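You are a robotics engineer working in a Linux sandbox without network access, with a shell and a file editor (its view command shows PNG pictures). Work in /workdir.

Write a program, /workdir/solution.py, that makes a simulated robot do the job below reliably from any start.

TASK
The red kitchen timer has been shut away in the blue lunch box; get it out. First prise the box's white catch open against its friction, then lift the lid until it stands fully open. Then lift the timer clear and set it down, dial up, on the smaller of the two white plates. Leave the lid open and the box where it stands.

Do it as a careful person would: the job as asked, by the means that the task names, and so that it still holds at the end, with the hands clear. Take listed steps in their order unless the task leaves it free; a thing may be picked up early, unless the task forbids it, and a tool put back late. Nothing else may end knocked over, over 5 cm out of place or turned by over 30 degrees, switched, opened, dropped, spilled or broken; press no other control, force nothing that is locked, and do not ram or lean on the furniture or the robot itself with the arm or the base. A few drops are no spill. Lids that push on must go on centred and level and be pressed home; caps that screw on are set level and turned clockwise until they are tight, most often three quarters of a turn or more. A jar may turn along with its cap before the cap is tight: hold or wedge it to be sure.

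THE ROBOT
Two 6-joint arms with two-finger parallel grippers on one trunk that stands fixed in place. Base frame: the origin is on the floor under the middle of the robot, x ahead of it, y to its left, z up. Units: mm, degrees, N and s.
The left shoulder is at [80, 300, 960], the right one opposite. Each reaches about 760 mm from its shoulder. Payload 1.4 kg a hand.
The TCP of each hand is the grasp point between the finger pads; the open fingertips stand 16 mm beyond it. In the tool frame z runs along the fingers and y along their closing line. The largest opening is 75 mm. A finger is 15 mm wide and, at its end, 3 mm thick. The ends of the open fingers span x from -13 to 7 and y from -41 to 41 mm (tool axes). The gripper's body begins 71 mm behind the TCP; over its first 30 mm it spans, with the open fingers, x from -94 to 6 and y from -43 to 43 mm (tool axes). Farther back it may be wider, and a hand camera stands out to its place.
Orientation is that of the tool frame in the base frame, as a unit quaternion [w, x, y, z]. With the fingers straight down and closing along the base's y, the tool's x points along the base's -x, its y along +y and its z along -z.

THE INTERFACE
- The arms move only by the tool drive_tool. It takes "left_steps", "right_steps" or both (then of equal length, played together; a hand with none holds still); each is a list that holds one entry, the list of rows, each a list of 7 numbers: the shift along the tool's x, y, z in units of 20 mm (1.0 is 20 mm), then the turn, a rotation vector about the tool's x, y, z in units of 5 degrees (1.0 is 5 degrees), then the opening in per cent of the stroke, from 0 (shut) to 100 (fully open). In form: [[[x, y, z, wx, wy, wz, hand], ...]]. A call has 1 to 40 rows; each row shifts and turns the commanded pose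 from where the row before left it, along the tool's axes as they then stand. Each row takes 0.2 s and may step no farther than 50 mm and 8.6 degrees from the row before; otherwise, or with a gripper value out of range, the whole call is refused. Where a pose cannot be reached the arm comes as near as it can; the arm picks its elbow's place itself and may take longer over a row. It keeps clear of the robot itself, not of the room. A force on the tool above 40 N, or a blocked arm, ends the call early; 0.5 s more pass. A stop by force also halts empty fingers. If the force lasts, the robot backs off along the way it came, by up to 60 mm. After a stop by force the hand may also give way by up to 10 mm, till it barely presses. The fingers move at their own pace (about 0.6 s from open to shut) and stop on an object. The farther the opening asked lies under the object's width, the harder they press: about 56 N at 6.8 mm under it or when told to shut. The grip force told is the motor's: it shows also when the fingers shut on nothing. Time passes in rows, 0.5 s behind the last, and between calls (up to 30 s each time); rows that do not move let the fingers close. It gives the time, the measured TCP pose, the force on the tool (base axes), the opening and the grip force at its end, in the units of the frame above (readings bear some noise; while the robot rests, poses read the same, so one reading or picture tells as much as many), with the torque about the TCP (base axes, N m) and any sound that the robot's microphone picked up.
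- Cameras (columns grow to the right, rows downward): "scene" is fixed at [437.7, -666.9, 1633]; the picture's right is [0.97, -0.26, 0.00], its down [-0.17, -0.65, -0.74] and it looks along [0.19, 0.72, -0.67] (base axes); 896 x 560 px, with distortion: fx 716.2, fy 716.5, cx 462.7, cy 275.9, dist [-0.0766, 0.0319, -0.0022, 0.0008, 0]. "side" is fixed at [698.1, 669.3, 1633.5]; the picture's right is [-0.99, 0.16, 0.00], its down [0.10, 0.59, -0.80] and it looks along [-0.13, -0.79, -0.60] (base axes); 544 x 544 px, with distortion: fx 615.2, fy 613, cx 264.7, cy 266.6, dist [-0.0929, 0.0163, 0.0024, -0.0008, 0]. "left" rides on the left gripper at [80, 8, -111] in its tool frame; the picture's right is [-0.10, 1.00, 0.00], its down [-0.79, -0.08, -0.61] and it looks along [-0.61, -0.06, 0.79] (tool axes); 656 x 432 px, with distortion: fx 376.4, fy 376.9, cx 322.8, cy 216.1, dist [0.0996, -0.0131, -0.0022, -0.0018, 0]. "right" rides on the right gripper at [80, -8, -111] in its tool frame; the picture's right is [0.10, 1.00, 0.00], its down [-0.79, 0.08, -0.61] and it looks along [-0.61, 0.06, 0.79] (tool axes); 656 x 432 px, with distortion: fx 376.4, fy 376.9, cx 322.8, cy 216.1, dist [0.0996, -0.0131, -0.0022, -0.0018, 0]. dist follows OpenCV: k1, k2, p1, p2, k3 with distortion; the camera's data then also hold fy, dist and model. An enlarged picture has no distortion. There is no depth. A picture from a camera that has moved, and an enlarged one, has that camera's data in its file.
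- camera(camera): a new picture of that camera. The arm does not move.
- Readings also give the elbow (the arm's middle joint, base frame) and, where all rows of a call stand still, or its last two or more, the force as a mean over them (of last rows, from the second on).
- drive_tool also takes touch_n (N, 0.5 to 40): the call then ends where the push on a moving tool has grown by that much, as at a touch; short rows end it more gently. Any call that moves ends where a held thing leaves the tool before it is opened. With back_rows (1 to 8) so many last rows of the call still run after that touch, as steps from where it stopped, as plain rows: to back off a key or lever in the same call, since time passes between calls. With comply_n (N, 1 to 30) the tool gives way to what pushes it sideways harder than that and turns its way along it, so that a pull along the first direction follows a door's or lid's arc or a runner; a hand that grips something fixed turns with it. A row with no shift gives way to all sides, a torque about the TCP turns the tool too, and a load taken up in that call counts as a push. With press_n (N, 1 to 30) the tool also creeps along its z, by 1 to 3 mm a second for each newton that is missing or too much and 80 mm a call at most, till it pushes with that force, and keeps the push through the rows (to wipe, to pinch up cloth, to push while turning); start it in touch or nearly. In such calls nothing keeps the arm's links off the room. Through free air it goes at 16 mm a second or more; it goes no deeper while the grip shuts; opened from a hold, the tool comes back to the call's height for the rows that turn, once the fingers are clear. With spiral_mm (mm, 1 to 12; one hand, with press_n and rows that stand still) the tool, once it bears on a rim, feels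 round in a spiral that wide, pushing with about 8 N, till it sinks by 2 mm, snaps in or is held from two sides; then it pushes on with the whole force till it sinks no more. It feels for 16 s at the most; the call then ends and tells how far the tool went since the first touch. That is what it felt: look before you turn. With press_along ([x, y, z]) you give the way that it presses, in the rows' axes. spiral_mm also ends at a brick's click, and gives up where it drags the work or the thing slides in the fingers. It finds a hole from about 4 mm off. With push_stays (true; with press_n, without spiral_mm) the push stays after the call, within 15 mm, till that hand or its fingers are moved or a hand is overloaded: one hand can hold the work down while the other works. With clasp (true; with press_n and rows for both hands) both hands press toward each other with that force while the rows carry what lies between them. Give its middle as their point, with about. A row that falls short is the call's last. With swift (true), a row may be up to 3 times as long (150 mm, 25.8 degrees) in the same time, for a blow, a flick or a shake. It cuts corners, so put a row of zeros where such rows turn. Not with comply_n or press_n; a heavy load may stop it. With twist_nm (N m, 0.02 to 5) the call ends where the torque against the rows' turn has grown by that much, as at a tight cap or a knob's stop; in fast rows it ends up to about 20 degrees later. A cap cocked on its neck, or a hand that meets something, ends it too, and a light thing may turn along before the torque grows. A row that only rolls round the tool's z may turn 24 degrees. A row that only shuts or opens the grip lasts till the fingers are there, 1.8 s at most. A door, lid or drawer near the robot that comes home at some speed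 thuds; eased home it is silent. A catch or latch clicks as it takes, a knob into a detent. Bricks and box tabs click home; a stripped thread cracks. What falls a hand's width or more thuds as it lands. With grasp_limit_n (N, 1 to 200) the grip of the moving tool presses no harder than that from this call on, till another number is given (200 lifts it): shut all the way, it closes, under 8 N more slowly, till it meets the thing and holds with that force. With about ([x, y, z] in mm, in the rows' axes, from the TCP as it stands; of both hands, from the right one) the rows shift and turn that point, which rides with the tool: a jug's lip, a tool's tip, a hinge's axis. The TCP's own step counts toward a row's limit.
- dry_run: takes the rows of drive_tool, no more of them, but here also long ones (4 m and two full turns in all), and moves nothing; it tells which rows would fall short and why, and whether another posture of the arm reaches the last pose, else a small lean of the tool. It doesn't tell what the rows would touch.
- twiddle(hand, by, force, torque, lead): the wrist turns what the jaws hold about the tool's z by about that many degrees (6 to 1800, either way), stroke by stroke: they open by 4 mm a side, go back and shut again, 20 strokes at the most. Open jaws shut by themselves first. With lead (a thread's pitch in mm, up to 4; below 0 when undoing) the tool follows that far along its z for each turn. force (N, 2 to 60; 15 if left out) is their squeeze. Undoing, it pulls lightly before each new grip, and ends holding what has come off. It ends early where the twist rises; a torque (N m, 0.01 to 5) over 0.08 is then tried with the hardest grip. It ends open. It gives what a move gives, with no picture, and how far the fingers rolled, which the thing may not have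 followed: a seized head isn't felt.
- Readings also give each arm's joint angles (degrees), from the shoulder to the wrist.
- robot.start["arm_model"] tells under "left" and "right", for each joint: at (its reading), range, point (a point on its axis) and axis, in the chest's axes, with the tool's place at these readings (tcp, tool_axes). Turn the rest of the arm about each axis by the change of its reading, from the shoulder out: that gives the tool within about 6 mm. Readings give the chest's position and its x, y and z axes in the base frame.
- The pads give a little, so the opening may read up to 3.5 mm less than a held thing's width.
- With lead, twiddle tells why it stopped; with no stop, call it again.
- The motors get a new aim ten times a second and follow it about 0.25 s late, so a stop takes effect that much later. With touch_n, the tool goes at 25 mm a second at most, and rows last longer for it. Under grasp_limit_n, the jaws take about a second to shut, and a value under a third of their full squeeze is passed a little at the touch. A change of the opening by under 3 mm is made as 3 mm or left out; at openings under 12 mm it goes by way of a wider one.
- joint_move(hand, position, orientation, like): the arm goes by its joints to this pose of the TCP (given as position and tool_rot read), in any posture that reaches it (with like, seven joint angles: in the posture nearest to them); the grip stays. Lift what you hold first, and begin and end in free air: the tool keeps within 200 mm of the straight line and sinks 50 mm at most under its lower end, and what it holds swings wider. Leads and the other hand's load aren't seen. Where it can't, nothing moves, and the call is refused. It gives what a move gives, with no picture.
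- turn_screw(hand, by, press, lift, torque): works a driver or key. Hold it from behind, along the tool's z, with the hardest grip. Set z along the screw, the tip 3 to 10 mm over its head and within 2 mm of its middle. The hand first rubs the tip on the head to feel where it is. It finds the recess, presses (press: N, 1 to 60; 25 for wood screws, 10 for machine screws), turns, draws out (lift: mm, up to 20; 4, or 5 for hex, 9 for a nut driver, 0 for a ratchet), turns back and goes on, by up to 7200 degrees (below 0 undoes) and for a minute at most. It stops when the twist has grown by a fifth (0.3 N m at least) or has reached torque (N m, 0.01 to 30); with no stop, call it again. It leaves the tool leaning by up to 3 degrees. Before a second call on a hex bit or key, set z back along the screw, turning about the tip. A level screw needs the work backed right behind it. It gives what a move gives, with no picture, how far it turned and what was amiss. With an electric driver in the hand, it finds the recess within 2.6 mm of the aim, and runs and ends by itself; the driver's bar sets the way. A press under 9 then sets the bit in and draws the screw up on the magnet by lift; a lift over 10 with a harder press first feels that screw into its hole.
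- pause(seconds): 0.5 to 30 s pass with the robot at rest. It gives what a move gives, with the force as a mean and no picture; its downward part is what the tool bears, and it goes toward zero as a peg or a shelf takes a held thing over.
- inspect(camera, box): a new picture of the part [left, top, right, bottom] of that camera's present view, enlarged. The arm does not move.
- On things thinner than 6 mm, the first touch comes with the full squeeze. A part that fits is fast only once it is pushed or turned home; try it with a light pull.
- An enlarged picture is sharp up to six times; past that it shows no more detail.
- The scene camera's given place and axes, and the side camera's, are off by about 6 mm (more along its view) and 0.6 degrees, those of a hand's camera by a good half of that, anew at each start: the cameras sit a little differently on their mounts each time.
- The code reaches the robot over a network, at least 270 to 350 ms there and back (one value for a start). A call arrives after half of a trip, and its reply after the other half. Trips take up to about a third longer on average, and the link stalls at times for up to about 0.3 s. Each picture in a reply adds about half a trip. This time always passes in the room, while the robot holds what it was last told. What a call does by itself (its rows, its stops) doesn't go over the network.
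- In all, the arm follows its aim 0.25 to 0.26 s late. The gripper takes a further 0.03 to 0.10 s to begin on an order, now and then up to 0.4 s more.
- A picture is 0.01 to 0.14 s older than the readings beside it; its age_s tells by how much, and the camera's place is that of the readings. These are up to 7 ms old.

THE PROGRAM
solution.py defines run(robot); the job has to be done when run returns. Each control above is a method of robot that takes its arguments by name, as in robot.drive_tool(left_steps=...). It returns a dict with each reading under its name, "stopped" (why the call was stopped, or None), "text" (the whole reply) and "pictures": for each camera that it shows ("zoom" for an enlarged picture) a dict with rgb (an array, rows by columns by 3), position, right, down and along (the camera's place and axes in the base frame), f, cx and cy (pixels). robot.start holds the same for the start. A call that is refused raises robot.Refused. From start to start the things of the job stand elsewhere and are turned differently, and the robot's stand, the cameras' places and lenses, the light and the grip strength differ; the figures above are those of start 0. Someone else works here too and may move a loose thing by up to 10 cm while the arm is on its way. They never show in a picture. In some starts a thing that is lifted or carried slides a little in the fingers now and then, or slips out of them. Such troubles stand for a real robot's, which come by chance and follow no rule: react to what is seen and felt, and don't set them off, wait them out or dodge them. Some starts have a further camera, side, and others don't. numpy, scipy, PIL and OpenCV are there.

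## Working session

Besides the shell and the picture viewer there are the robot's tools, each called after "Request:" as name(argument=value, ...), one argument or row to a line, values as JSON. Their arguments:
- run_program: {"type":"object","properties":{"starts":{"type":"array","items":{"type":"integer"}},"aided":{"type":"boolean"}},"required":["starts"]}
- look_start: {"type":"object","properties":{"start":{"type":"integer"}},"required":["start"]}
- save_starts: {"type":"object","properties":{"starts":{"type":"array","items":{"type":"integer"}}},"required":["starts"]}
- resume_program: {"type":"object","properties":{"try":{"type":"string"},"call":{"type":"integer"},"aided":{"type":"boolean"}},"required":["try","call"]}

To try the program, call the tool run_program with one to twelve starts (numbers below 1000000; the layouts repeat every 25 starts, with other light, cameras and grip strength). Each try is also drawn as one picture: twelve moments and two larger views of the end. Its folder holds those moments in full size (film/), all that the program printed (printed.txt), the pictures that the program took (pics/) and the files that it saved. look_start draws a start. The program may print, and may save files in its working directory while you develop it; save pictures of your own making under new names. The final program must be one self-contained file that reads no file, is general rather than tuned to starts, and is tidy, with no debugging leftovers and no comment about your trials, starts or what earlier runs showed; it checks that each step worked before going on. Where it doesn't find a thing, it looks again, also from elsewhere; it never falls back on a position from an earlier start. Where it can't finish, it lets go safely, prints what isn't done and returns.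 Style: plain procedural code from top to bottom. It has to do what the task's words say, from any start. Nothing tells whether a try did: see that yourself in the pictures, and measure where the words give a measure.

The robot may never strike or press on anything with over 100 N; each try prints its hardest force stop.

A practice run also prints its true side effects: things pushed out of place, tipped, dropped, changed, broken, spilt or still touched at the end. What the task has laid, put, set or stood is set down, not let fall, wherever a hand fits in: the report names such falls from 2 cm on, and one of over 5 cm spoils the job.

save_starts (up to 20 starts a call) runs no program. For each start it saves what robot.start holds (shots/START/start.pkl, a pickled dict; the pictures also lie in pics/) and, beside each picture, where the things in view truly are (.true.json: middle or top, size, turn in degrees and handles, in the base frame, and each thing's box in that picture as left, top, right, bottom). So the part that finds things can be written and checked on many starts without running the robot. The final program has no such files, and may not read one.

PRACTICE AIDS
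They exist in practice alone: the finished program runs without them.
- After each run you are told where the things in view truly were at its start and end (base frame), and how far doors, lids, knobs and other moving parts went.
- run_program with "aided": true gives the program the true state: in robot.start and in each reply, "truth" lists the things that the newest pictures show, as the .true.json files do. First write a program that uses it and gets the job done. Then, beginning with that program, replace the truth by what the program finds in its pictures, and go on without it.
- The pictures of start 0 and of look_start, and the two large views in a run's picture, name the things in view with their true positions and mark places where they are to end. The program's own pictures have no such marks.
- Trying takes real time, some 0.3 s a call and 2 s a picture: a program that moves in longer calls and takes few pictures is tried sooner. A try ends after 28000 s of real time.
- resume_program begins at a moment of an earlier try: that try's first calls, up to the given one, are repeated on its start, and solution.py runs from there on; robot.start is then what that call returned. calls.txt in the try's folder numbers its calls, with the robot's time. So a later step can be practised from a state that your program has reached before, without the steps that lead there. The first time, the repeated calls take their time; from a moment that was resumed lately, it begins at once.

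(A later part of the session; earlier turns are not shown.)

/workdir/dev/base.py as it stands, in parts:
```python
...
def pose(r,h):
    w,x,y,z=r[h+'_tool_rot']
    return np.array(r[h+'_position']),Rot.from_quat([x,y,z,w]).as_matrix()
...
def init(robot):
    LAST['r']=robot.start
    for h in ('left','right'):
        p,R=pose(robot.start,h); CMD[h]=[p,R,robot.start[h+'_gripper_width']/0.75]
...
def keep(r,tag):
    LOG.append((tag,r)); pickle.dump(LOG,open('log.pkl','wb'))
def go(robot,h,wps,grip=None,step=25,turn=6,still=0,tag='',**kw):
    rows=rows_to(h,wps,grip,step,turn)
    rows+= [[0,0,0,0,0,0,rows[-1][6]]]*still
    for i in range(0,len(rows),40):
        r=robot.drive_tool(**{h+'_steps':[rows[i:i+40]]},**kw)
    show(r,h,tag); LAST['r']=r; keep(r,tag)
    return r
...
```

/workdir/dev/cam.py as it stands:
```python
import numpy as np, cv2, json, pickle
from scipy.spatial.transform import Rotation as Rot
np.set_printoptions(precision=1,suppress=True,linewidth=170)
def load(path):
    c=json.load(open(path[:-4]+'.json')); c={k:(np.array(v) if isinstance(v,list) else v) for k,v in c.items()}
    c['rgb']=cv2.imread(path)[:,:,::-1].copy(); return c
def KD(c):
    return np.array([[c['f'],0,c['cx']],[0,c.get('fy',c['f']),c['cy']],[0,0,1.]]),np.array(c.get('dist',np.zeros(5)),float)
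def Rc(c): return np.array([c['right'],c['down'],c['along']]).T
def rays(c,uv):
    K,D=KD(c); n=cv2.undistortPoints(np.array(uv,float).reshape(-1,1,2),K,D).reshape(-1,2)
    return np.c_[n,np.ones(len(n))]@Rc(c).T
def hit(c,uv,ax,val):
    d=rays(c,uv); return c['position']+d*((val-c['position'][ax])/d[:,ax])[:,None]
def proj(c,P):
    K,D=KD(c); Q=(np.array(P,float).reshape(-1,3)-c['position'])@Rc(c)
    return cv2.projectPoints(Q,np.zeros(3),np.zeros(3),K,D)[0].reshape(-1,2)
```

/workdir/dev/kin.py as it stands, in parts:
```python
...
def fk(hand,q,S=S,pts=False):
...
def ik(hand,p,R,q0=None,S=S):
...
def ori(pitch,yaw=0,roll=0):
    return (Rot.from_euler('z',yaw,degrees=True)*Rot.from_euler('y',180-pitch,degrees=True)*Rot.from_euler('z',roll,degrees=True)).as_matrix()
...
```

```bash
cd /workdir/dev && R=$(ls -d ../runs/*|tail -1) && python3 -c "
from kin import *
np.set_printoptions(precision=2,suppress=True,linewidth=170)
D=pickle.load(open('$R/D.pkl','rb'))
for p,q,pr,F in D:
    qc,e=ik('right',p,ori(45),q)
    print(p,np.array(pr)-p,(qc-q)[[0,1,3,4,5,6]],F, fk('right',q)[0]-pr)
"; tail -2 $R/printed.txt
```

```text
[ 560. -220.  962.] [-1.2  2.4  0.8] [-0.25  0.01  0.31 -0.6   0.01 -0.52] [-3.9, -0.4, -0.6] [ 0.02  0.08 -0.07]
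[ 560. -220.  964.] [1.2 2.5 2.5] [-0.25 -0.06  0.55 -0.27  0.01 -0.42] [0.9, 1.2, -0.3] [-0.26  0.32  0.03]
[ 560. -220.  966.] [0.7 1.6 0.2] [-0.15 -0.23  0.28 -0.04  0.01 -0.42] [-2.6, -0.2, -1.9] [ 0.11  0.29 -0.32]
[ 560. -220.  968.] [ 0.3  1.5 -1.3] [-0.15 -0.29  0.11  0.1   0.01 -0.42] [-3.2, 0.1, -2.1] [ 0.29  0.35 -0.19]
[ 560. -220.  970.] [ 0.1  1.6 -2.3] [-0.15 -0.25 -0.06  0.13  0.01 -0.42] [-3.1, -0.5, -2.3] [-0.09  0.13  0.05]
[ 560. -220.  972.] [ 0.   1.8 -2.7] [-0.15 -0.31 -0.04  0.17  0.01 -0.42] [-2.6, -0.9, -1.5] [ 0.24 -0.02  0.2 ]
[ 560. -220.  974.] [-0.6  2.1 -5.1] [-0.25 -0.36 -0.43  0.4  -0.09 -0.42] [-4.3, -0.9, -3.3] [0.04 0.13 0.15]
[ 560. -220.  976.] [-0.3  1.8 -5.1] [-0.15 -0.41 -0.41  0.44  0.01 -0.42] [-0.9, 0.5, -1.4] [ 0.06 -0.12 -0.13]
[ 560. -220.  974.] [-0.3  3.1 -2.8] [-0.35 -0.36 -0.03  0.   -0.09 -0.42] [4.8, 0.7, 0.9] [-0.19  0.04 -0.41]
[ 560. -220.  972.] [-0.3  1.9 -1.3] [-0.15 -0.31  0.36 -0.43  0.01 -0.42] [1.4, -0.6, 0.7] [ 0.06 -0.22  0.07]
[ 560. -220.  970.] [-0.2  1.5  0.6] [-0.15 -0.25  0.74 -0.87  0.01 -0.42] [0.8, 0.4, 0.8] [-0.04  0.18  0.17]
[ 560. -220.  968.] [0.1 1.1 0.9] [-0.05 -0.29  0.71 -0.7   0.01 -0.32] [-1.3, 0.2, 0.0] [ 0.29 -0.27 -0.25]
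[ 560. -220.  966.] [0.6 1.6 3. ] [-0.15 -0.23  0.98 -0.84  0.01 -0.32] [1.8, 1.2, 2.3] [ 0.29  0.23 -0.31]
[ 560. -220.  964.] [-1.5  1.1  0. ] [-0.15 -0.06  0.35 -0.77 -0.09 -0.32] [3.5, 0.8, 1.1] [ 0.07 -0.02  0.01]
[ 560. -220.  962.] [-1.2  1.4  1. ] [-0.15  0.01  0.41 -0.7  -0.09 -0.32] [1.4, 0.3, 1.8] [ 0.27 -0.22  0.18]
[ 560. -220.  960.] [-1.   0.9  1.7] [-0.05  0.08  0.46 -0.73  0.01 -0.32] [2.2, 1.2, 1.9] [ 0.32 -0.28  0.39]
[ 560. -220.  958.] [-0.6  1.   3.2] [-0.15  0.16  0.62 -0.86  0.01 -0.32] [1.2, 1.0, 0.9] [-0.02  0.53  0.26]
[ 560. -220.  956.] [-0.6  1.1  3.4] [-0.15  0.14  0.57 -0.79 -0.09 -0.32] [-0.4, -0.1, 1.8] [ 0.08  0.16 -0.26]
[ 560. -220.  954.] [-0.3  1.2  4.8] [-0.15  0.22  0.61 -0.72 -0.09 -0.32] [0.1, 1.0, 2.5] [ 0.24  0.15 -0.49]
[ 560. -220.  952.] [0.5 1.4 6.2] [-0.15  0.31  0.86 -0.85 -0.09 -0.32] [-0.5, 0.5, 2.1] [0.06 0.07 0.16]
[ 560. -220.  950.] [0.5 1.6 6.6] [-0.15  0.3   0.89 -0.88 -0.09 -0.32] [-1.4, -0.9, 1.5] [ 0.16 -0.11 -0.15]
[ 560. -220.  948.] [-0.3  1.1  5.7] [-0.15  0.39  0.63 -0.8  -0.09 -0.32] [-0.2, 0.5, 1.7] [ 0.12  0.22 -0.08]
[ 560. -220.  950.] [-0.3  0.9  3.8] [-0.05  0.3   0.29 -0.38  0.01 -0.32] [-0.8, 0.6, 0.7] [ 0.23 -0.16 -0.2 ]
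[ 560. -220.  952.] [-0.3  0.8  1.9] [-0.05  0.21 -0.04  0.05 -0.09 -0.32] [-2.0, -0.2, -0.7] [ 0.27 -0.35 -0.28]
[ 560. -220.  954.] [-0.7  1.2 -0.4] [-0.15  0.12 -0.39  0.38 -0.09 -0.32] [-4.9, -0.9, -1.2] [ 0.18  0.06 -0.22]
[ 560. -220.  956.] [-1.1  0.6 -2. ] [-0.05  0.04 -0.53  0.41 -0.09 -0.32] [-4.8, -1.4, -2.8] [ 0.2  -0.32 -0.24]
[ 560. -220.  958.] [-1.5  0.4 -2.5] [-0.05 -0.04 -0.48  0.24  0.01 -0.32] [-4.0, 0.0, -1.8] [ 0.2  0.1 -0.5]
[ 560. -220.  960.] [-0.8  0.8 -2.1] [-0.05 -0.12 -0.34  0.27 -0.09 -0.32] [-1.3, -0.2, -0.7] [ 0.27 -0.44 -0.48]
[ 562. -220.  960.] [-0.8  0.6  1.7] [-0.1   0.32 -0.14  0.14 -0.03 -0.35] [-8.6, -0.7, -2.4] [0.54 0.49 0.37]
[ 564. -220.  960.] [-0.2  0.8  3. ] [-0.16  0.35 -0.05  0.11 -0.06 -0.39] [-6.7, -1.2, -2.0] [ 0.16  0.72 -0.1 ]
[ 566. -220.  960.] [-0.3  1.4  2.7] [-0.21  0.38 -0.17  0.19 -0.1  -0.43] [-5.2, -0.7, -1.1] [-0.01  0.46 -0.09]
[ 568. -220.  960.] [-1.   1.4  2.3] [-0.16  0.52 -0.39  0.27 -0.13 -0.36] [-8.5, -1.3, -1.3] [ 0.15 -0.25  0.2 ]
[ 570. -220.  960.] [-0.9  1.2  3.4] [-0.21  0.55 -0.31  0.15 -0.17 -0.4 ] [-5.3, 0.3, -1.0] [-0.1   0.31 -0.34]
[ 572. -220.  960.] [-1.7  0.7  2.6] [-0.16  0.59 -0.54  0.24 -0.2  -0.33] [-9.7, -1.5, -3.5] [ 0.15  0.09 -0.54]
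[ 574. -220.  960.] [-1.7  1.   1.5] [-0.2   0.63 -0.78  0.43 -0.24 -0.37] [-6.1, -0.4, -0.2] [-0.21  0.11 -0.2 ]
[ 576. -220.  960.] [-0.9  1.4  2.8] [-0.25  0.47 -0.32  0.23 -0.27 -0.4 ] [-8.4, -1.3, -1.5] [ 0.11  0.3  -0.26]
[ 574. -220.  960.] [1.1 1.3 3.2] [-0.2   0.13  0.32  0.03 -0.24 -0.37] [-0.4, 0.1, -0.1] [0.1  0.4  0.22]
[ 572. -220.  960.] [2.  1.7 1.7] [-0.16 -0.31  0.76 -0.16 -0.2  -0.33] [2.7, 0.9, 0.1] [ 0.39 -0.15  0.36]
[ 570. -220.  960.] [ 1.2  1.7 -2.6] [-0.21 -0.75  0.69 -0.35 -0.27 -0.4 ] [4.7, 0.7, -0.2] [ 0.22 -0.02 -0.03]
[ 568. -220.  960.] [ 0.2  1.1 -6.1] [-0.16 -0.98  0.51 -0.53 -0.23 -0.36] [4.4, 0.6, 0.9] [-0.1  -0.06 -0.16]
[ 566. -220.  960.] [-0.5  1.2 -5.7] [-0.21 -0.92  0.53 -0.71 -0.2  -0.33] [5.2, 0.5, 0.2] [-0.01  0.25 -0.25]
[ 564. -220.  960.] [ 0.   0.8 -5.5] [-0.16 -1.05  0.75 -0.79 -0.16 -0.29] [5.7, 0.6, 0.6] [ 0.18  0.39 -0.32]
[ 562. -220.  960.] [-0.4  0.4 -5.3] [-0.1  -0.88  0.66 -0.86 -0.13 -0.25] [3.9, 0.9, 0.3] [0.03 0.3  0.17]
[ 560. -220.  960.] [ 0.4  0.7 -5.6] [-0.05 -1.12  0.96 -1.03 -0.09 -0.22] [5.4, 0.3, 1.6] [-0.03 -0.24  0.18]
[ 558. -220.  960.] [ 0.2  0.1 -6.2] [-0.   -1.04  0.56 -0.6   0.05 -0.18] [6.5, 0.2, -0.7] [ 0.03  0.23 -0.27]
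[ 556. -220.  960.] [ 0.5 -0.2 -5.4] [ 0.05 -1.07  0.66 -0.66  0.08 -0.14] [5.3, 1.4, 1.0] [-0.01  0.19 -0.79]
[ 554. -220.  960.] [ 0.6 -0.4 -5.1] [ 0.1  -1.    0.65 -0.62  0.12 -0.1 ] [4.8, 1.3, 0.9] [ 0.07  0.04 -0.41]
[ 552. -220.  960.] [-0.2 -0.4 -6.3] [ 0.06 -0.92  0.34 -0.48  0.06 -0.06] [5.3, 0.3, -0.1] [-0.01  0.07 -0.3 ]
[ 550. -220.  960.] [ 0.3 -1.  -5.7] [ 0.21 -0.95  0.52 -0.53  0.2  -0.02] [5.7, 2.2, 1.1] [ 0.26 -0.16 -0.01]
[ 548. -220.  960.] [ 0.9 -0.8 -6. ] [ 0.17 -1.07  0.59 -0.47  0.13  0.01] [5.8, 0.9, -0.1] [ 0.13 -0.07 -0.06]
[ 550. -220.  960.] [-1.1 -0.4 -6.4] [ 0.11 -0.65  0.02 -0.33  0.1  -0.02] [1.5, 0.0, -0.2] [ 0.13 -0.47  0.34]
[ 552. -220.  960.] [-2.6 -0.4 -5.8] [ 0.06 -0.22 -0.46 -0.18  0.06 -0.06] [-2.3, -1.2, -1.9] [ 0.06 -0.38  0.4 ]
[ 554. -220.  960.] [-2.   0.2 -1.7] [ 0.    0.1  -0.45  0.08  0.02 -0.1 ] [-3.9, -1.4, -1.3] [ 0.37 -0.41 -0.29]
[ 556. -220.  960.] [-2.6  0.2  0.3] [-0.05  0.53 -0.74  0.24 -0.02 -0.14] [-4.7, -1.3, -1.4] [ 0.24 -0.16 -0.27]
[ 558. -220.  960.] [-0.9  0.1  2.7] [-0.    0.56 -0.34  0.3   0.05 -0.18] [-6.6, -1.2, -0.8] [0.5  0.11 0.44]
[ 560. -220.  960.] [-1.3 -0.1  2.8] [-0.05  0.68 -0.64  0.47  0.01 -0.22] [-4.9, -1.6, -0.6] [ 0.16  0.56 -0.17]
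[ 560. -218.  960.] [-0.6 -0.8  2.2] [ 0.11  0.47 -0.47  0.43  0.1  -0.02] [-4.2, -0.3, -1.2] [ 0.27  0.02 -0.3 ]
[ 560. -216.  960.] [-1.  -1.7  1.5] [ 0.28  0.46 -0.6   0.5   0.28  0.17] [-4.2, -1.6, -1.0] [ 0.53 -0.21 -0.45]
[ 560. -214.  960.] [-0.7 -1.9  1.8] [ 0.35  0.56 -0.64  0.47  0.37  0.26] [-4.9, -1.6, -1.4] [ 0.05 -0.46 -0.29]
[ 560. -212.  960.] [-0.3 -1.   2. ] [ 0.21  0.45 -0.38  0.45  0.36  0.15] [-5.4, -2.2, -2.0] [0.45 0.05 0.31]
[ 560. -210.  960.] [-0.5 -0.9  2.4] [ 0.18  0.55 -0.52  0.52  0.34  0.14] [-4.4, -1.9, -0.6] [ 0.27  0.15 -0.05]
[ 560. -208.  960.] [-0.6 -1.6  2. ] [ 0.24  0.55 -0.67  0.5   0.33  0.24] [-3.6, -1.9, -0.7] [-0.2   0.02 -0.69]
[ 560. -206.  960.] [-0.9 -1.   1.9] [ 0.2   0.55 -0.72  0.58  0.31  0.23] [-7.7, -2.8, -2.5] [ 0.11 -0.29 -0.72]
[ 560. -204.  960.] [-1.7 -0.8  2.6] [ 0.17  0.76 -0.67  0.46  0.29  0.12] [-3.9, -0.8, -1.0] [ 0.64 -0.19  0.34]
[ 560. -206.  960.] [-1.  -0.5  2.9] [ 0.1   0.65 -0.52  0.38  0.21  0.03] [-1.8, -0.4, -0.3] [ 0.23 -0.02  0.02]
[ 560. -208.  960.] [-0.8  0.9  2.7] [-0.06  0.45 -0.37  0.3   0.03 -0.16] [-3.0, -0.3, -0.3] [ 0.2  -0.29 -0.63]
[ 560. -210.  960.] [-0.2  1.2  2.8] [-0.12  0.45 -0.22  0.22 -0.16 -0.36] [-1.1, 0.4, -0.1] [-0.09 -0.34  0.12]
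[ 560. -212.  960.] [-0.5  1.7  2.9] [-0.29  0.35 -0.08  0.15 -0.24 -0.45] [0.5, 1.3, 0.7] [ 0.33  0.5  -0.  ]
[ 560. -214.  960.] [0.2 1.6 2.6] [-0.25  0.26  0.06  0.07 -0.23 -0.44] [1.7, 0.8, 1.9] [0.02 0.4  0.25]
[ 560. -216.  960.] [0.6 1.8 2.7] [-0.32  0.16  0.2   0.   -0.32 -0.53] [1.4, 0.0, 1.1] [-0.12  0.67  0.13]
[ 560. -218.  960.] [0.9 2.2 2.5] [-0.29  0.07  0.33 -0.07 -0.4  -0.52] [2.0, 1.0, 1.6] [-0.01 -0.22  0.31]
[ 560. -220.  960.] [-0.7  1.2  0.4] [-0.15 -0.02  0.06 -0.13 -0.29 -0.52] [2.1, 0.3, 0.7] [ 0.4  -0.34 -0.35]
[ 560. -222.  960.] [-0.4  1.3 -0.2] [-0.22 -0.1   0.19 -0.2  -0.28 -0.51] [2.6, 0.9, 0.3] [0.31 0.24 0.2 ]
[ 560. -224.  960.] [-0.9  1.5 -1.5] [-0.19 -0.19  0.11 -0.26 -0.27 -0.5 ] [3.8, 0.6, 1.5] [ 0.31 -0.31  0.12]
[ 560. -226.  960.] [-0.4  0.9 -1.5] [-0.16 -0.27  0.24 -0.33 -0.15 -0.39] [2.4, 1.1, -0.6] [0.1  0.31 0.06]
[ 560. -228.  960.] [-0.6  0.9 -2.1] [-0.13 -0.35  0.25 -0.39 -0.24 -0.39] [5.8, 1.4, 0.7] [ 0.23 -0.25 -0.03]
[ 560. -230.  960.] [-1.3  1.  -4. ] [-0.2  -0.43  0.07 -0.45 -0.23 -0.38] [4.0, 1.5, 1.8] [-0.15  0.11 -0.17]
[ 560. -232.  960.] [-1.3  1.2 -4.3] [-0.26 -0.5   0.18 -0.5  -0.32 -0.47] [-1.0, 1.4, -0.6] [0.06 0.38 0.11]
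[ 560. -230.  960.] [-1.4 -0.4 -4.2] [ 0.   -0.43  0.07 -0.35 -0.13 -0.28] [0.7, 0.5, 0.8] [0.51 0.04 0.24]
[ 560. -228.  960.] [-1.3 -0.9 -3.8] [ 0.07 -0.35 -0.05 -0.29  0.06 -0.09] [2.0, 0.1, -0.8] [ 0.16  0.28 -0.16]
[ 560. -226.  960.] [-1.3 -1.2 -3.9] [ 0.14 -0.27 -0.16 -0.23  0.15  0.01] [1.2, 0.4, -0.1] [-0.06  0.11 -0.04]
[ 560. -224.  960.] [-1.9 -0.3 -3.9] [ 0.11 -0.19 -0.29 -0.16  0.23  0.1 ] [-0.3, -0.4, -0.9] [ 0.19 -0.39 -0.02]
[ 560. -222.  960.] [-2.3 -0.4 -3.8] [ 0.08 -0.1  -0.41 -0.1   0.22  0.09] [0.6, -0.1, -0.9] [ 0.26 -0.11 -0.08]
[ 560. -220.  960.] [-2.7 -0.4 -3.6] [ 0.05 -0.02 -0.54 -0.03  0.31  0.08] [0.5, 0.4, -1.2] [ 0.28  0.36 -0.26]
pause t 93.1 right [ 557.4 -220.2  956.6] cmd-read [2.6 0.2 3.4] [-0.  -0.6 -0.3] F [-0.4, 0.3, -0.4] w 75.0 0.0 q [10.9, 22.4, 0.0, 91.6, 22.1, 97.4, 7.7] None []
pause t 104.0 right [ 557.5 -219.9  956.9] cmd-read [ 2.5 -0.1  3.1] [-0.1 -0.4 -0.1] F [0.2, 0.2, -0.9] w 75.0 0.0 q [10.9, 22.4, 0.0, 91.6, 22.1, 97.5, 7.7] None []
```

```bash
cd /workdir && cat dev/base.py > solution.py; cat >> solution.py <<'EOF'
def zoom(robot,name,P,half):
    c=robot.start['pictures'][name]
    Rc=np.array([c['right'],c['down'],c['along']]); q=Rc@(np.array(P)-c['position'])
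    u,v=c['f']*q[:2]/q[2]+[c['cx'],c['cy']]; h=half*c['f']/q[2]
    H,W=c['rgb'].shape[:2]
    return robot.inspect(camera=name,box=[int(max(0,u-h*W/H)),int(max(0,v-h)),int(min(W,u+h*W/H)),int(min(H,v+h))])
def run(robot):
    init(robot)
    r=go(robot,'right',[((400,-300,980),ori(10)),((480,-220,1050),ori(45)),((660,-60,1120),ori(90,0,40))],grip=100,still=3,tag='up')
    p,R=pose(r,'right'); keep(zoom(robot,'scene',p-R[:,2]*35-R[:,0]*20,75),'z'); keep(zoom(robot,'side',p-R[:,2]*35,75),'z')
    r=go(robot,'right',[((660,-60,1120),ori(90,0,-40))],grip=0,still=3,tag='up')
    p,R=pose(r,'right'); keep(zoom(robot,'scene',p-R[:,2]*35,75),'z'); keep(zoom(robot,'side',p-R[:,2]*35-R[:,0]*20,75),'z')
    keep(robot.camera(camera='right'),'c')
    keep(robot.camera(camera='scene'),'c')
EOF
```

```text
(no output)
```

Request:
run_program(
  starts=[0],
)

```text
start 0: the program ran to its end; ended at 13 s after 8 calls; force stops 0; side effects: none; picture: runs/005_start0/film.png
truly, at the start (base frame, mm): lunch box catch middle [594.0, -220.0, 944.0], turned to 0.0 degrees (shut 0.0, open 70.0); lunch box lid middle [667.0, -220.0, 967.0], turned to -0.0 degrees (shut 0.0, open 105.0); crumby side plate middle [671.0, 63.0, 910.0], turned 171.0 degrees; lunch box middle [670.0, -220.0, 921.0], turned -90.0 degrees; cutlery unit drawer middle [798.0, -180.0, 777.0], slid to 0.0 (shut 0.0, open 565.0)
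truly, at the end (base frame, mm): lunch box catch middle [594.0, -220.0, 944.0], turned to 0.0 degrees (shut 0.0, open 70.0); lunch box lid middle [667.0, -220.0, 967.0], turned to -0.0 degrees (shut 0.0, open 105.0); crumby side plate middle [671.0, 63.0, 910.0], turned 171.0 degrees; lunch box middle [670.0, -220.0, 921.0], turned -90.0 degrees; used teaspoon middle [860.0, -90.0, 907.0], turned -10.0 degrees; cutlery unit drawer middle [798.0, -180.0, 777.0], slid to 0.0 (shut 0.0, open 565.0); greasy dinner plate middle [925.0, -270.0, 912.0], turned -90.0 degrees
truly, parts that move: lunch box catch turns from 0 (shut) to 70 (open) degrees: 0 at the start, 0 to 0 on the way, 0 at the end; lunch box lid turns from 0 (shut) to 105 (open) degrees: -0 at the start, -0 to -0 on the way, -0 at the end; cutlery unit drawer slides from 0 (shut) to 565 (open) mm: 0 at the start, 0 to 0 on the way, 0 at the end
up t 5.5 right [ 658.6  -62.6 1118.2] cmd-read [1.4 2.6 1.8] [ 0.5 -0.3 -0.3] F [-5.2, -3.0, -1.6] w 75.0 0.0 q [25.7, 31.0, 0.0, 80.2, -20.8, 115.4, 39.7] None []
up t 10.7 right [ 658.9  -62.2 1123.3] cmd-read [ 1.1  2.2 -3.3] [-0.6  0.2 -0.3] F [-2.1, -1.8, 1.1] w 0.0 40.5 q [31.5, 37.6, 0.0, 69.1, -17.0, 121.2, -39.5] None []
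```

```bash
cd /workdir/dev && R=$(ls -d ../runs/*|tail -1) && python3 -c "
from cam import *
L=pickle.load(open('$R/log.pkl','rb'))
ims=[]
for tag,r in L:
    if tag=='up':
        w,x,y,z=r['right_tool_rot']; R=Rot.from_quat([x,y,z,w]).as_matrix(); p=np.array(r['right_position'])
    if tag=='z':
        c=r['pictures']['zoom']; im=(255*(c['rgb'][:,:,::-1]/255.)**0.55).astype(np.uint8).copy()
        for a,col in ((0,(0,0,255)),(1,(0,255,0)),(2,(255,0,0))):
            u=proj(c,[p,p+R[:,a]*20]).astype(int); cv2.line(im,tuple(u[0]),tuple(u[1]),col,1)
        ims.append(cv2.resize(im,(int(im.shape[1]*540/im.shape[0]),540)))
w=max(ims[0].shape[1]+ims[1].shape[1],ims[2].shape[1]+ims[3].shape[1])
pad=lambda a:np.pad(a,((0,0),(0,w-a.shape[1]),(0,0)))
cv2.imwrite('/tmp/a.png',np.vstack([pad(np.hstack(ims[:2])),pad(np.hstack(ims[2:]))]))
"
```

```text
(no output)
```

View /tmp/a.png

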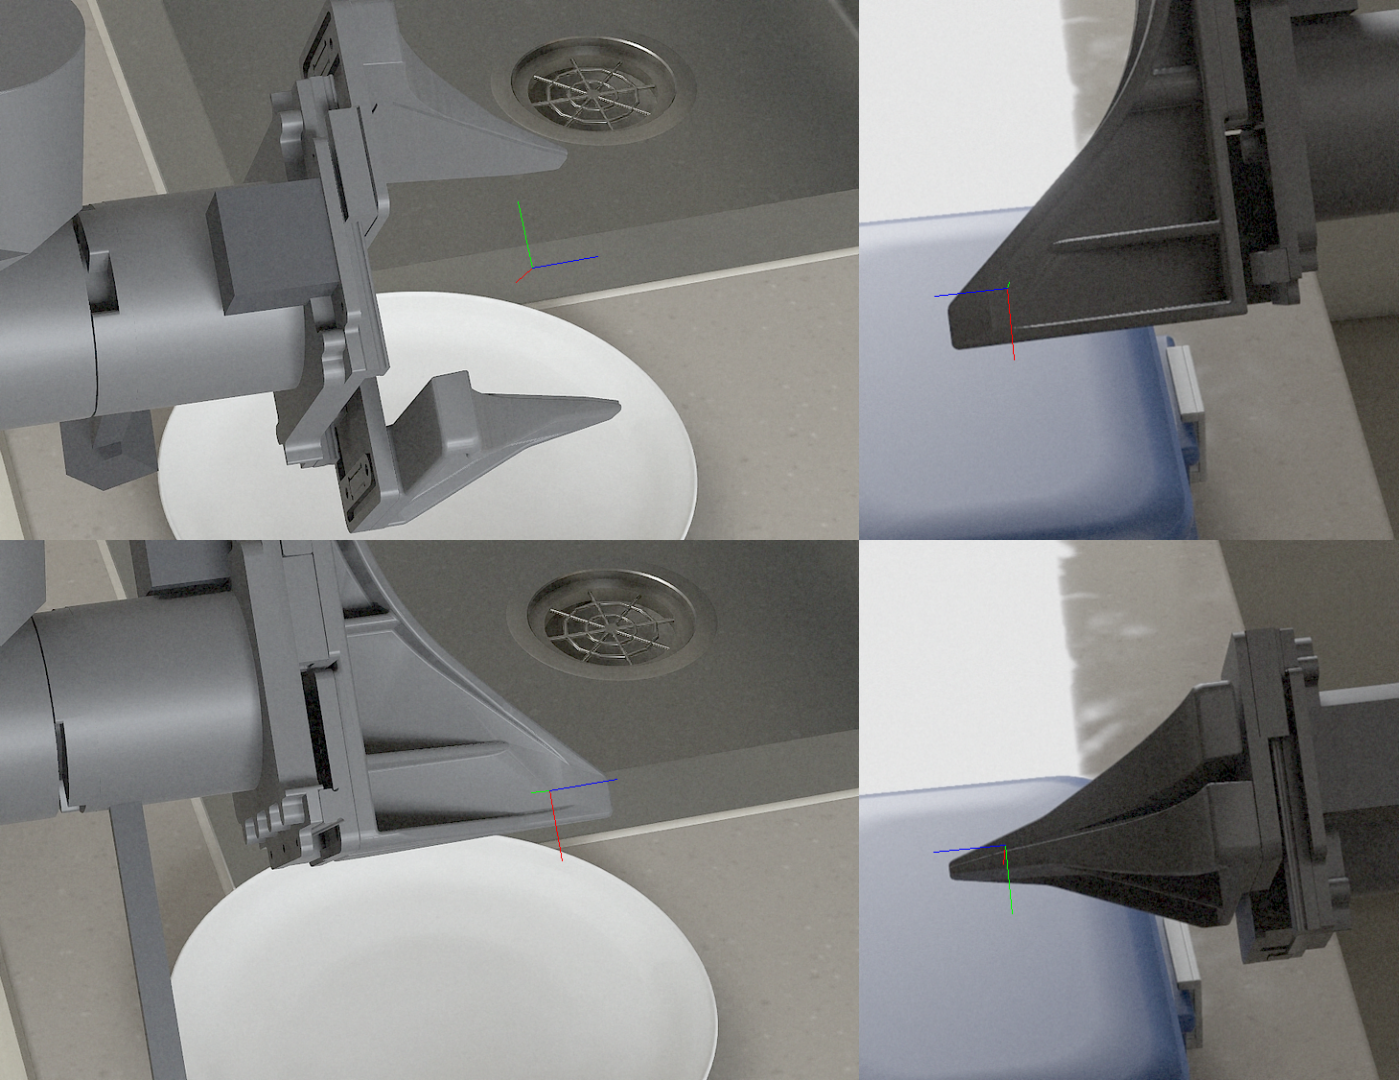

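```bash
cd /workdir/dev && cat > t.py <<'EOF'
from cam import *
ims=[]
for h in ('right','left'):
  for i in range(20):
    s=pickle.load(open(f'../shots/{i}/start.pkl','rb')); c=s['pictures'][h]
    w,x,y,z=s[h+'_tool_rot']; R=Rot.from_quat([x,y,z,w]).as_matrix(); p=np.array(s[h+'_position'])
    if i<3: print(h,c['rgb'].shape,c['f'],c['cx'],c['cy'],c['dist'][:2]*100,(c['position']-p)@R,c['along']@R*100)
    row=[]
    for sy in (-1,1):
        u=proj(c,[p+R@[6,37.5*sy,16]])[0]
        M=np.array([[3,0,60-3*u[0]],[0,3,60-3*u[1]]])
        im=cv2.warpAffine(c['rgb'][:,:,::-1],M,(120,160),flags=cv2.INTER_CUBIC)
        im=(255*(im/255.)**0.6).astype(np.uint8)
        cv2.circle(im,(60,60),2,(0,0,255),-1); row.append(im)
    im=np.hstack(row); cv2.putText(im,str(i),(2,14),0,.5,(0,255,255)); ims.append(im)
cv2.imwrite('/tmp/a.png',np.vstack([np.hstack(ims[k:k+5]) for k in range(0,30,5)]))
EOF
python3 t.py
```

```text
right (432, 656, 3) 376.4 322.8 216.1 [10.  -1.3] [  79.8   -8.1 -110.8] [-60.8   6.   79.1]
right (432, 656, 3) 376.4 322.8 216.1 [10.  -1.3] [  81.1   -8.4 -110.2] [-61.    6.1  79. ]
right (432, 656, 3) 376.4 322.8 216.1 [10.  -1.3] [  79.9   -7.2 -110.6] [-61.1   5.9  79. ]
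left (432, 656, 3) 376.4 322.8 216.1 [10.  -1.3] [  81.3    8.2 -110.7] [-61.1  -5.9  79. ]
left (432, 656, 3) 376.4 322.8 216.1 [10.  -1.3] [  79.2    8.2 -110.4] [-61.   -5.9  79. ]
left (432, 656, 3) 376.4 322.8 216.1 [10.  -1.3] [  81.6    6.9 -110.9] [-61.  -6.  79.]
```

View /tmp/a.png

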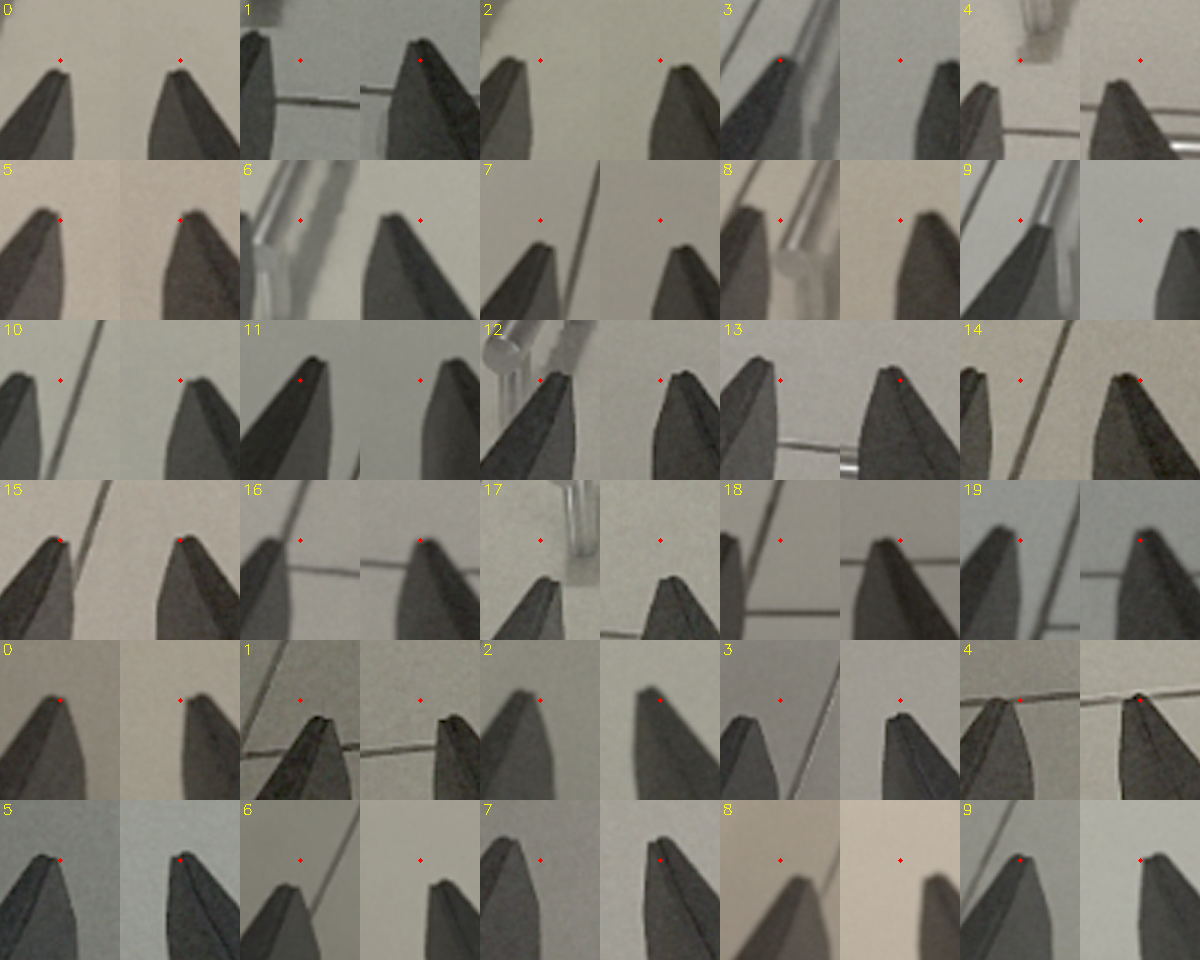

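```bash
cd /workdir/dev && cat > vis0.py <<'EOF'
from cam import *
from scipy.ndimage import map_coordinates, gaussian_filter1d
from scipy.optimize import least_squares
def project(c,P):
    q=(np.asarray(P,float).reshape(-1,3)-c['position'])@Rc(c)
    x,y=(q[:,:2]/np.maximum(q[:,2:],10)).T
    k1,k2,p1,p2,k3=c.get('dist',np.zeros(5)); r2=np.minimum(x*x+y*y,2.0)
    k=1+r2*(k1+r2*(k2+r2*k3))
    return np.c_[c['cx']+c['f']*(x*k+2*p1*x*y+p2*(r2+2*x*x)),c['cy']+c.get('fy',c['f'])*(y*k+p1*(r2+2*y*y)+2*p2*x*y)]
def blueness(rgb):
    a=cv2.GaussianBlur(rgb.astype(np.float32),(0,0),0.7)
    return (a[...,2]-a[...,0])/(a[...,2]+a[...,0]+20)
def ring(a,b,r,z,n=8):
    out=[]
    for k,(sx,sy) in enumerate(((1,1),(-1,1),(-1,-1),(1,-1))):
        t=(k+np.linspace(0,1,n))*np.pi/2
        out.append(np.c_[sx*(a-r)+r*np.cos(t),sy*(b-r)+r*np.sin(t),np.full(n,z)])
    return np.vstack(out)
def edges(c,score,P,reach,gap=5,least=0.06):
    q=(P-c['position'])@Rc(c); flat=q[:,:2]/np.maximum(q[:,2:],10)
    i=cv2.convexHull((flat*1000).astype(np.float32),returnPoints=False).ravel(); j=np.roll(i,-1)
    L=np.linalg.norm(flat[j]-flat[i],axis=1)*c['f']; s=np.r_[0,np.cumsum(L)]
    at=np.arange(gap/2,s[-1],gap); k=np.searchsorted(s,at)-1; t=((at-s[k])/L[k])[:,None]; i,j=i[k],j[k]
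    uv=project(c,P[i]*(1-t)+P[j]*t); d=project(c,P[i]*(0.99-t)+P[j]*(t+0.01))-uv
    n=np.c_[d[:,1],-d[:,0]]/np.linalg.norm(d,axis=1)[:,None]
    off=np.arange(-reach-3,reach+3.01,0.5); S=uv[:,None]+n[:,None]*off[None,:,None]
    v=map_coordinates(score,[S[...,1],S[...,0]],order=1,cval=np.nan)
    g=-gaussian_filter1d(v,2,axis=1,order=1)[:,6:-6]*6
    ok=np.isfinite(g).all(1); g=np.nan_to_num(g); m=g[:,1:-1].argmax(1)+1; a=np.arange(len(m))
    y0,y1,y2=g[a,m-1],g[a,m],g[a,m+1]; ok&=(y1>least)&(y1>=y0)&(y1>=y2)
    o=off[6:-6][m]+0.25*(y0-y2)/np.minimum(y0-2*y1+y2,-1e-9)
    return i[ok],j[ok],t[ok],(uv+n*o[:,None])[ok],n[ok],len(ok)
def resid(c,P,e):
    i,j,t,uv,n,_=e
    return ((project(c,P[i]*(1-t)+P[j]*t)-uv)*n).sum(1)
EOF
cat > shape.py <<'EOF'
from vis0 import *
import glob
views=[]
def tr(i):
    for t in json.load(open(f'../shots/{i}/pics/000_scene.true.json'))['things']:
        if t['name']=='lunch box': return np.array(t['centre'][:2]+[900.])
for i in (0,2,3,5,8,9,10,11,14,15,16,17):
    s=pickle.load(open(f'../shots/{i}/start.pkl','rb'))
    for n in ('scene','side'): views.append((s['pictures'][n],tr(i),'fix'))
views.append((load('../runs/002_start0/pics/002_zoom.png'),tr(0),'fix'))
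views.append((load('../runs/002_start0/pics/003_zoom.png'),tr(0),'fix'))
for f in ('002','005','007','009','013'): views.append((load(f'../runs/003_start0/pics/{f}_right.png'),tr(0),'hand'))
CATCH=np.array([[x,y,z] for x,z in ((-79.5,29),(-79.5,59),(-71,59),(-71,56),(-76.5,29)) for y in (-20,20)])
def shape(s):
    return np.vstack([ring(69-s[0],105-s[0],s[7]-s[0],0),ring(69-s[1],105-s[1],s[7]-s[1],4),ring(69-s[2],105-s[2],s[7]-s[2],43),ring(69-s[8],105-s[8],s[7]-s[8],s[3]),ring(69-s[9],105-s[9],s[7]-s[9],s[4]-2.5),ring(69-s[5],105-s[5],max(3,s[7]-s[5]),s[4])])
s=np.array([8,5,0,63,74,18,0,25,2,9.])
X=np.zeros((len(views),6)); SC=[blueness(v[0]['rgb']) for v in views]
def place(P,o,x): return (P-[-75,0,45])@Rot.from_rotvec(x[3:],degrees=True).as_matrix().T+[-75,0,45]+o+x[:3]
for it,reach in enumerate((14,10,6,4,3,3,2,2)):
    E=[]
    for k,(c,o,kind) in enumerate(views):
        for rep in range(2):
            e=edges(c,SC[k],place(shape(s),o,X[k]),reach*(2 if c['f']>1500 else 1))
            e2=edges(c,-SC[k],place(CATCH,o,X[k]),reach,gap=2) if kind=='hand' and k!=len(views)-4 else None
            sig=np.array([8,8,8,.5,.5,.5]) if kind=='fix' else np.array([10,10,10,4,4,4.])
            f=lambda x:np.r_[resid(c,place(shape(s),o,x),e),x/sig, resid(c,place(CATCH,o,x),e2) if e2 else []]
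            X[k]=least_squares(f,X[k],loss='cauchy',f_scale=reach/4).x
        E.append((e,e2))
    if it>=1:
        n=len(views)
        def F(z):
            out=[]
            for k,(c,o,kind) in enumerate(views):
                x=z[10+6*k:16+6*k]; sig=np.array([8,8,8,.5,.5,.5]) if kind=='fix' else np.array([10,10,10,4,4,4.])
                out+=[resid(c,place(shape(z[:10]),o,x),E[k][0]),x/sig]
                if E[k][1]: out.append(resid(c,place(CATCH,o,x),E[k][1]))
            out.append((z[:10]-s)*0.3); out.append([z[2]*30])
            return np.concatenate(out)
        r=least_squares(F,np.r_[s,X.ravel()],loss='cauchy',f_scale=reach/4,max_nfev=6); s=r.x[:10]; X=r.x[10:].reshape(-1,6)
        print(s,np.median(abs(r.fun))*100)
print(X[-7:]); print(X[:-7].mean(0),X[:-7].std(0))
ims=[]
for k in list(range(len(views)-7,len(views)))[1:]:
    c,o,_=views[k]; im=c['rgb'][:,:,::-1].copy()
    for P in (shape(s),CATCH):
        uv=project(c,place(P,o,X[k])); cv2.polylines(im,[cv2.convexHull((uv*16).astype(np.int32))],True,(0,255,255),1,cv2.LINE_AA,4)
    ims.append(cv2.resize(im,(656,432)))
cv2.imwrite('/tmp/a.png',np.vstack([np.hstack(ims[k:k+2]) for k in (0,2,4)]))
EOF
time python3 shape.py
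```

```text
[10.6  7.2  0.5 64.7 72.8 14.1  0.  29.1  3.2  7.7] 41.37603869199198
[11.8  8.   0.7 66.4 72.4  5.5  0.  29.1  3.6  6.4] 31.747199304553842
[10.9  7.7  0.5 66.3 70.5  5.2  0.  29.   3.4  6.4] 29.99085683491014
[10.6  7.6  0.6 66.4 69.9  5.2  0.  29.1  3.6  6.4] 27.343687188244825
[10.8  7.7  0.7 66.2 70.8  6.8  0.  29.   3.6  6.4] 26.635615104578715
[11.   7.7  0.8 66.3 71.7  7.9  0.  28.9  3.6  6.4] 21.812676955276977
[11.1  7.7  0.7 66.3 72.1  8.5  0.  29.   3.6  6.4] 21.086433105297186
[[-5.5 -5.4 15.4  0.4  0.1  0.2]
 [-5.2  8.4  9.4 -0.1  0.3  0.1]
 [ 3.5  1.5  6.9  2.7 -0.2 -2. ]
 [ 6.8  5.4  8.1  3.4 -1.7 -2.1]
 [ 4.3  0.2  5.   2.7 -0.5 -2.3]
 [ 2.8  0.4  5.7  3.1 -2.1 -1.7]
 [ 2.8 -3.8  8.6  2.  -0.  -1.5]]
[-4.5  0.9 11.5 -0.3  0.1  0. ] [7.8 5.7 7.8 1.5 1.1 0.3]
real	2m51.904s
user	2m59.290s
sys	0m0.560s
```

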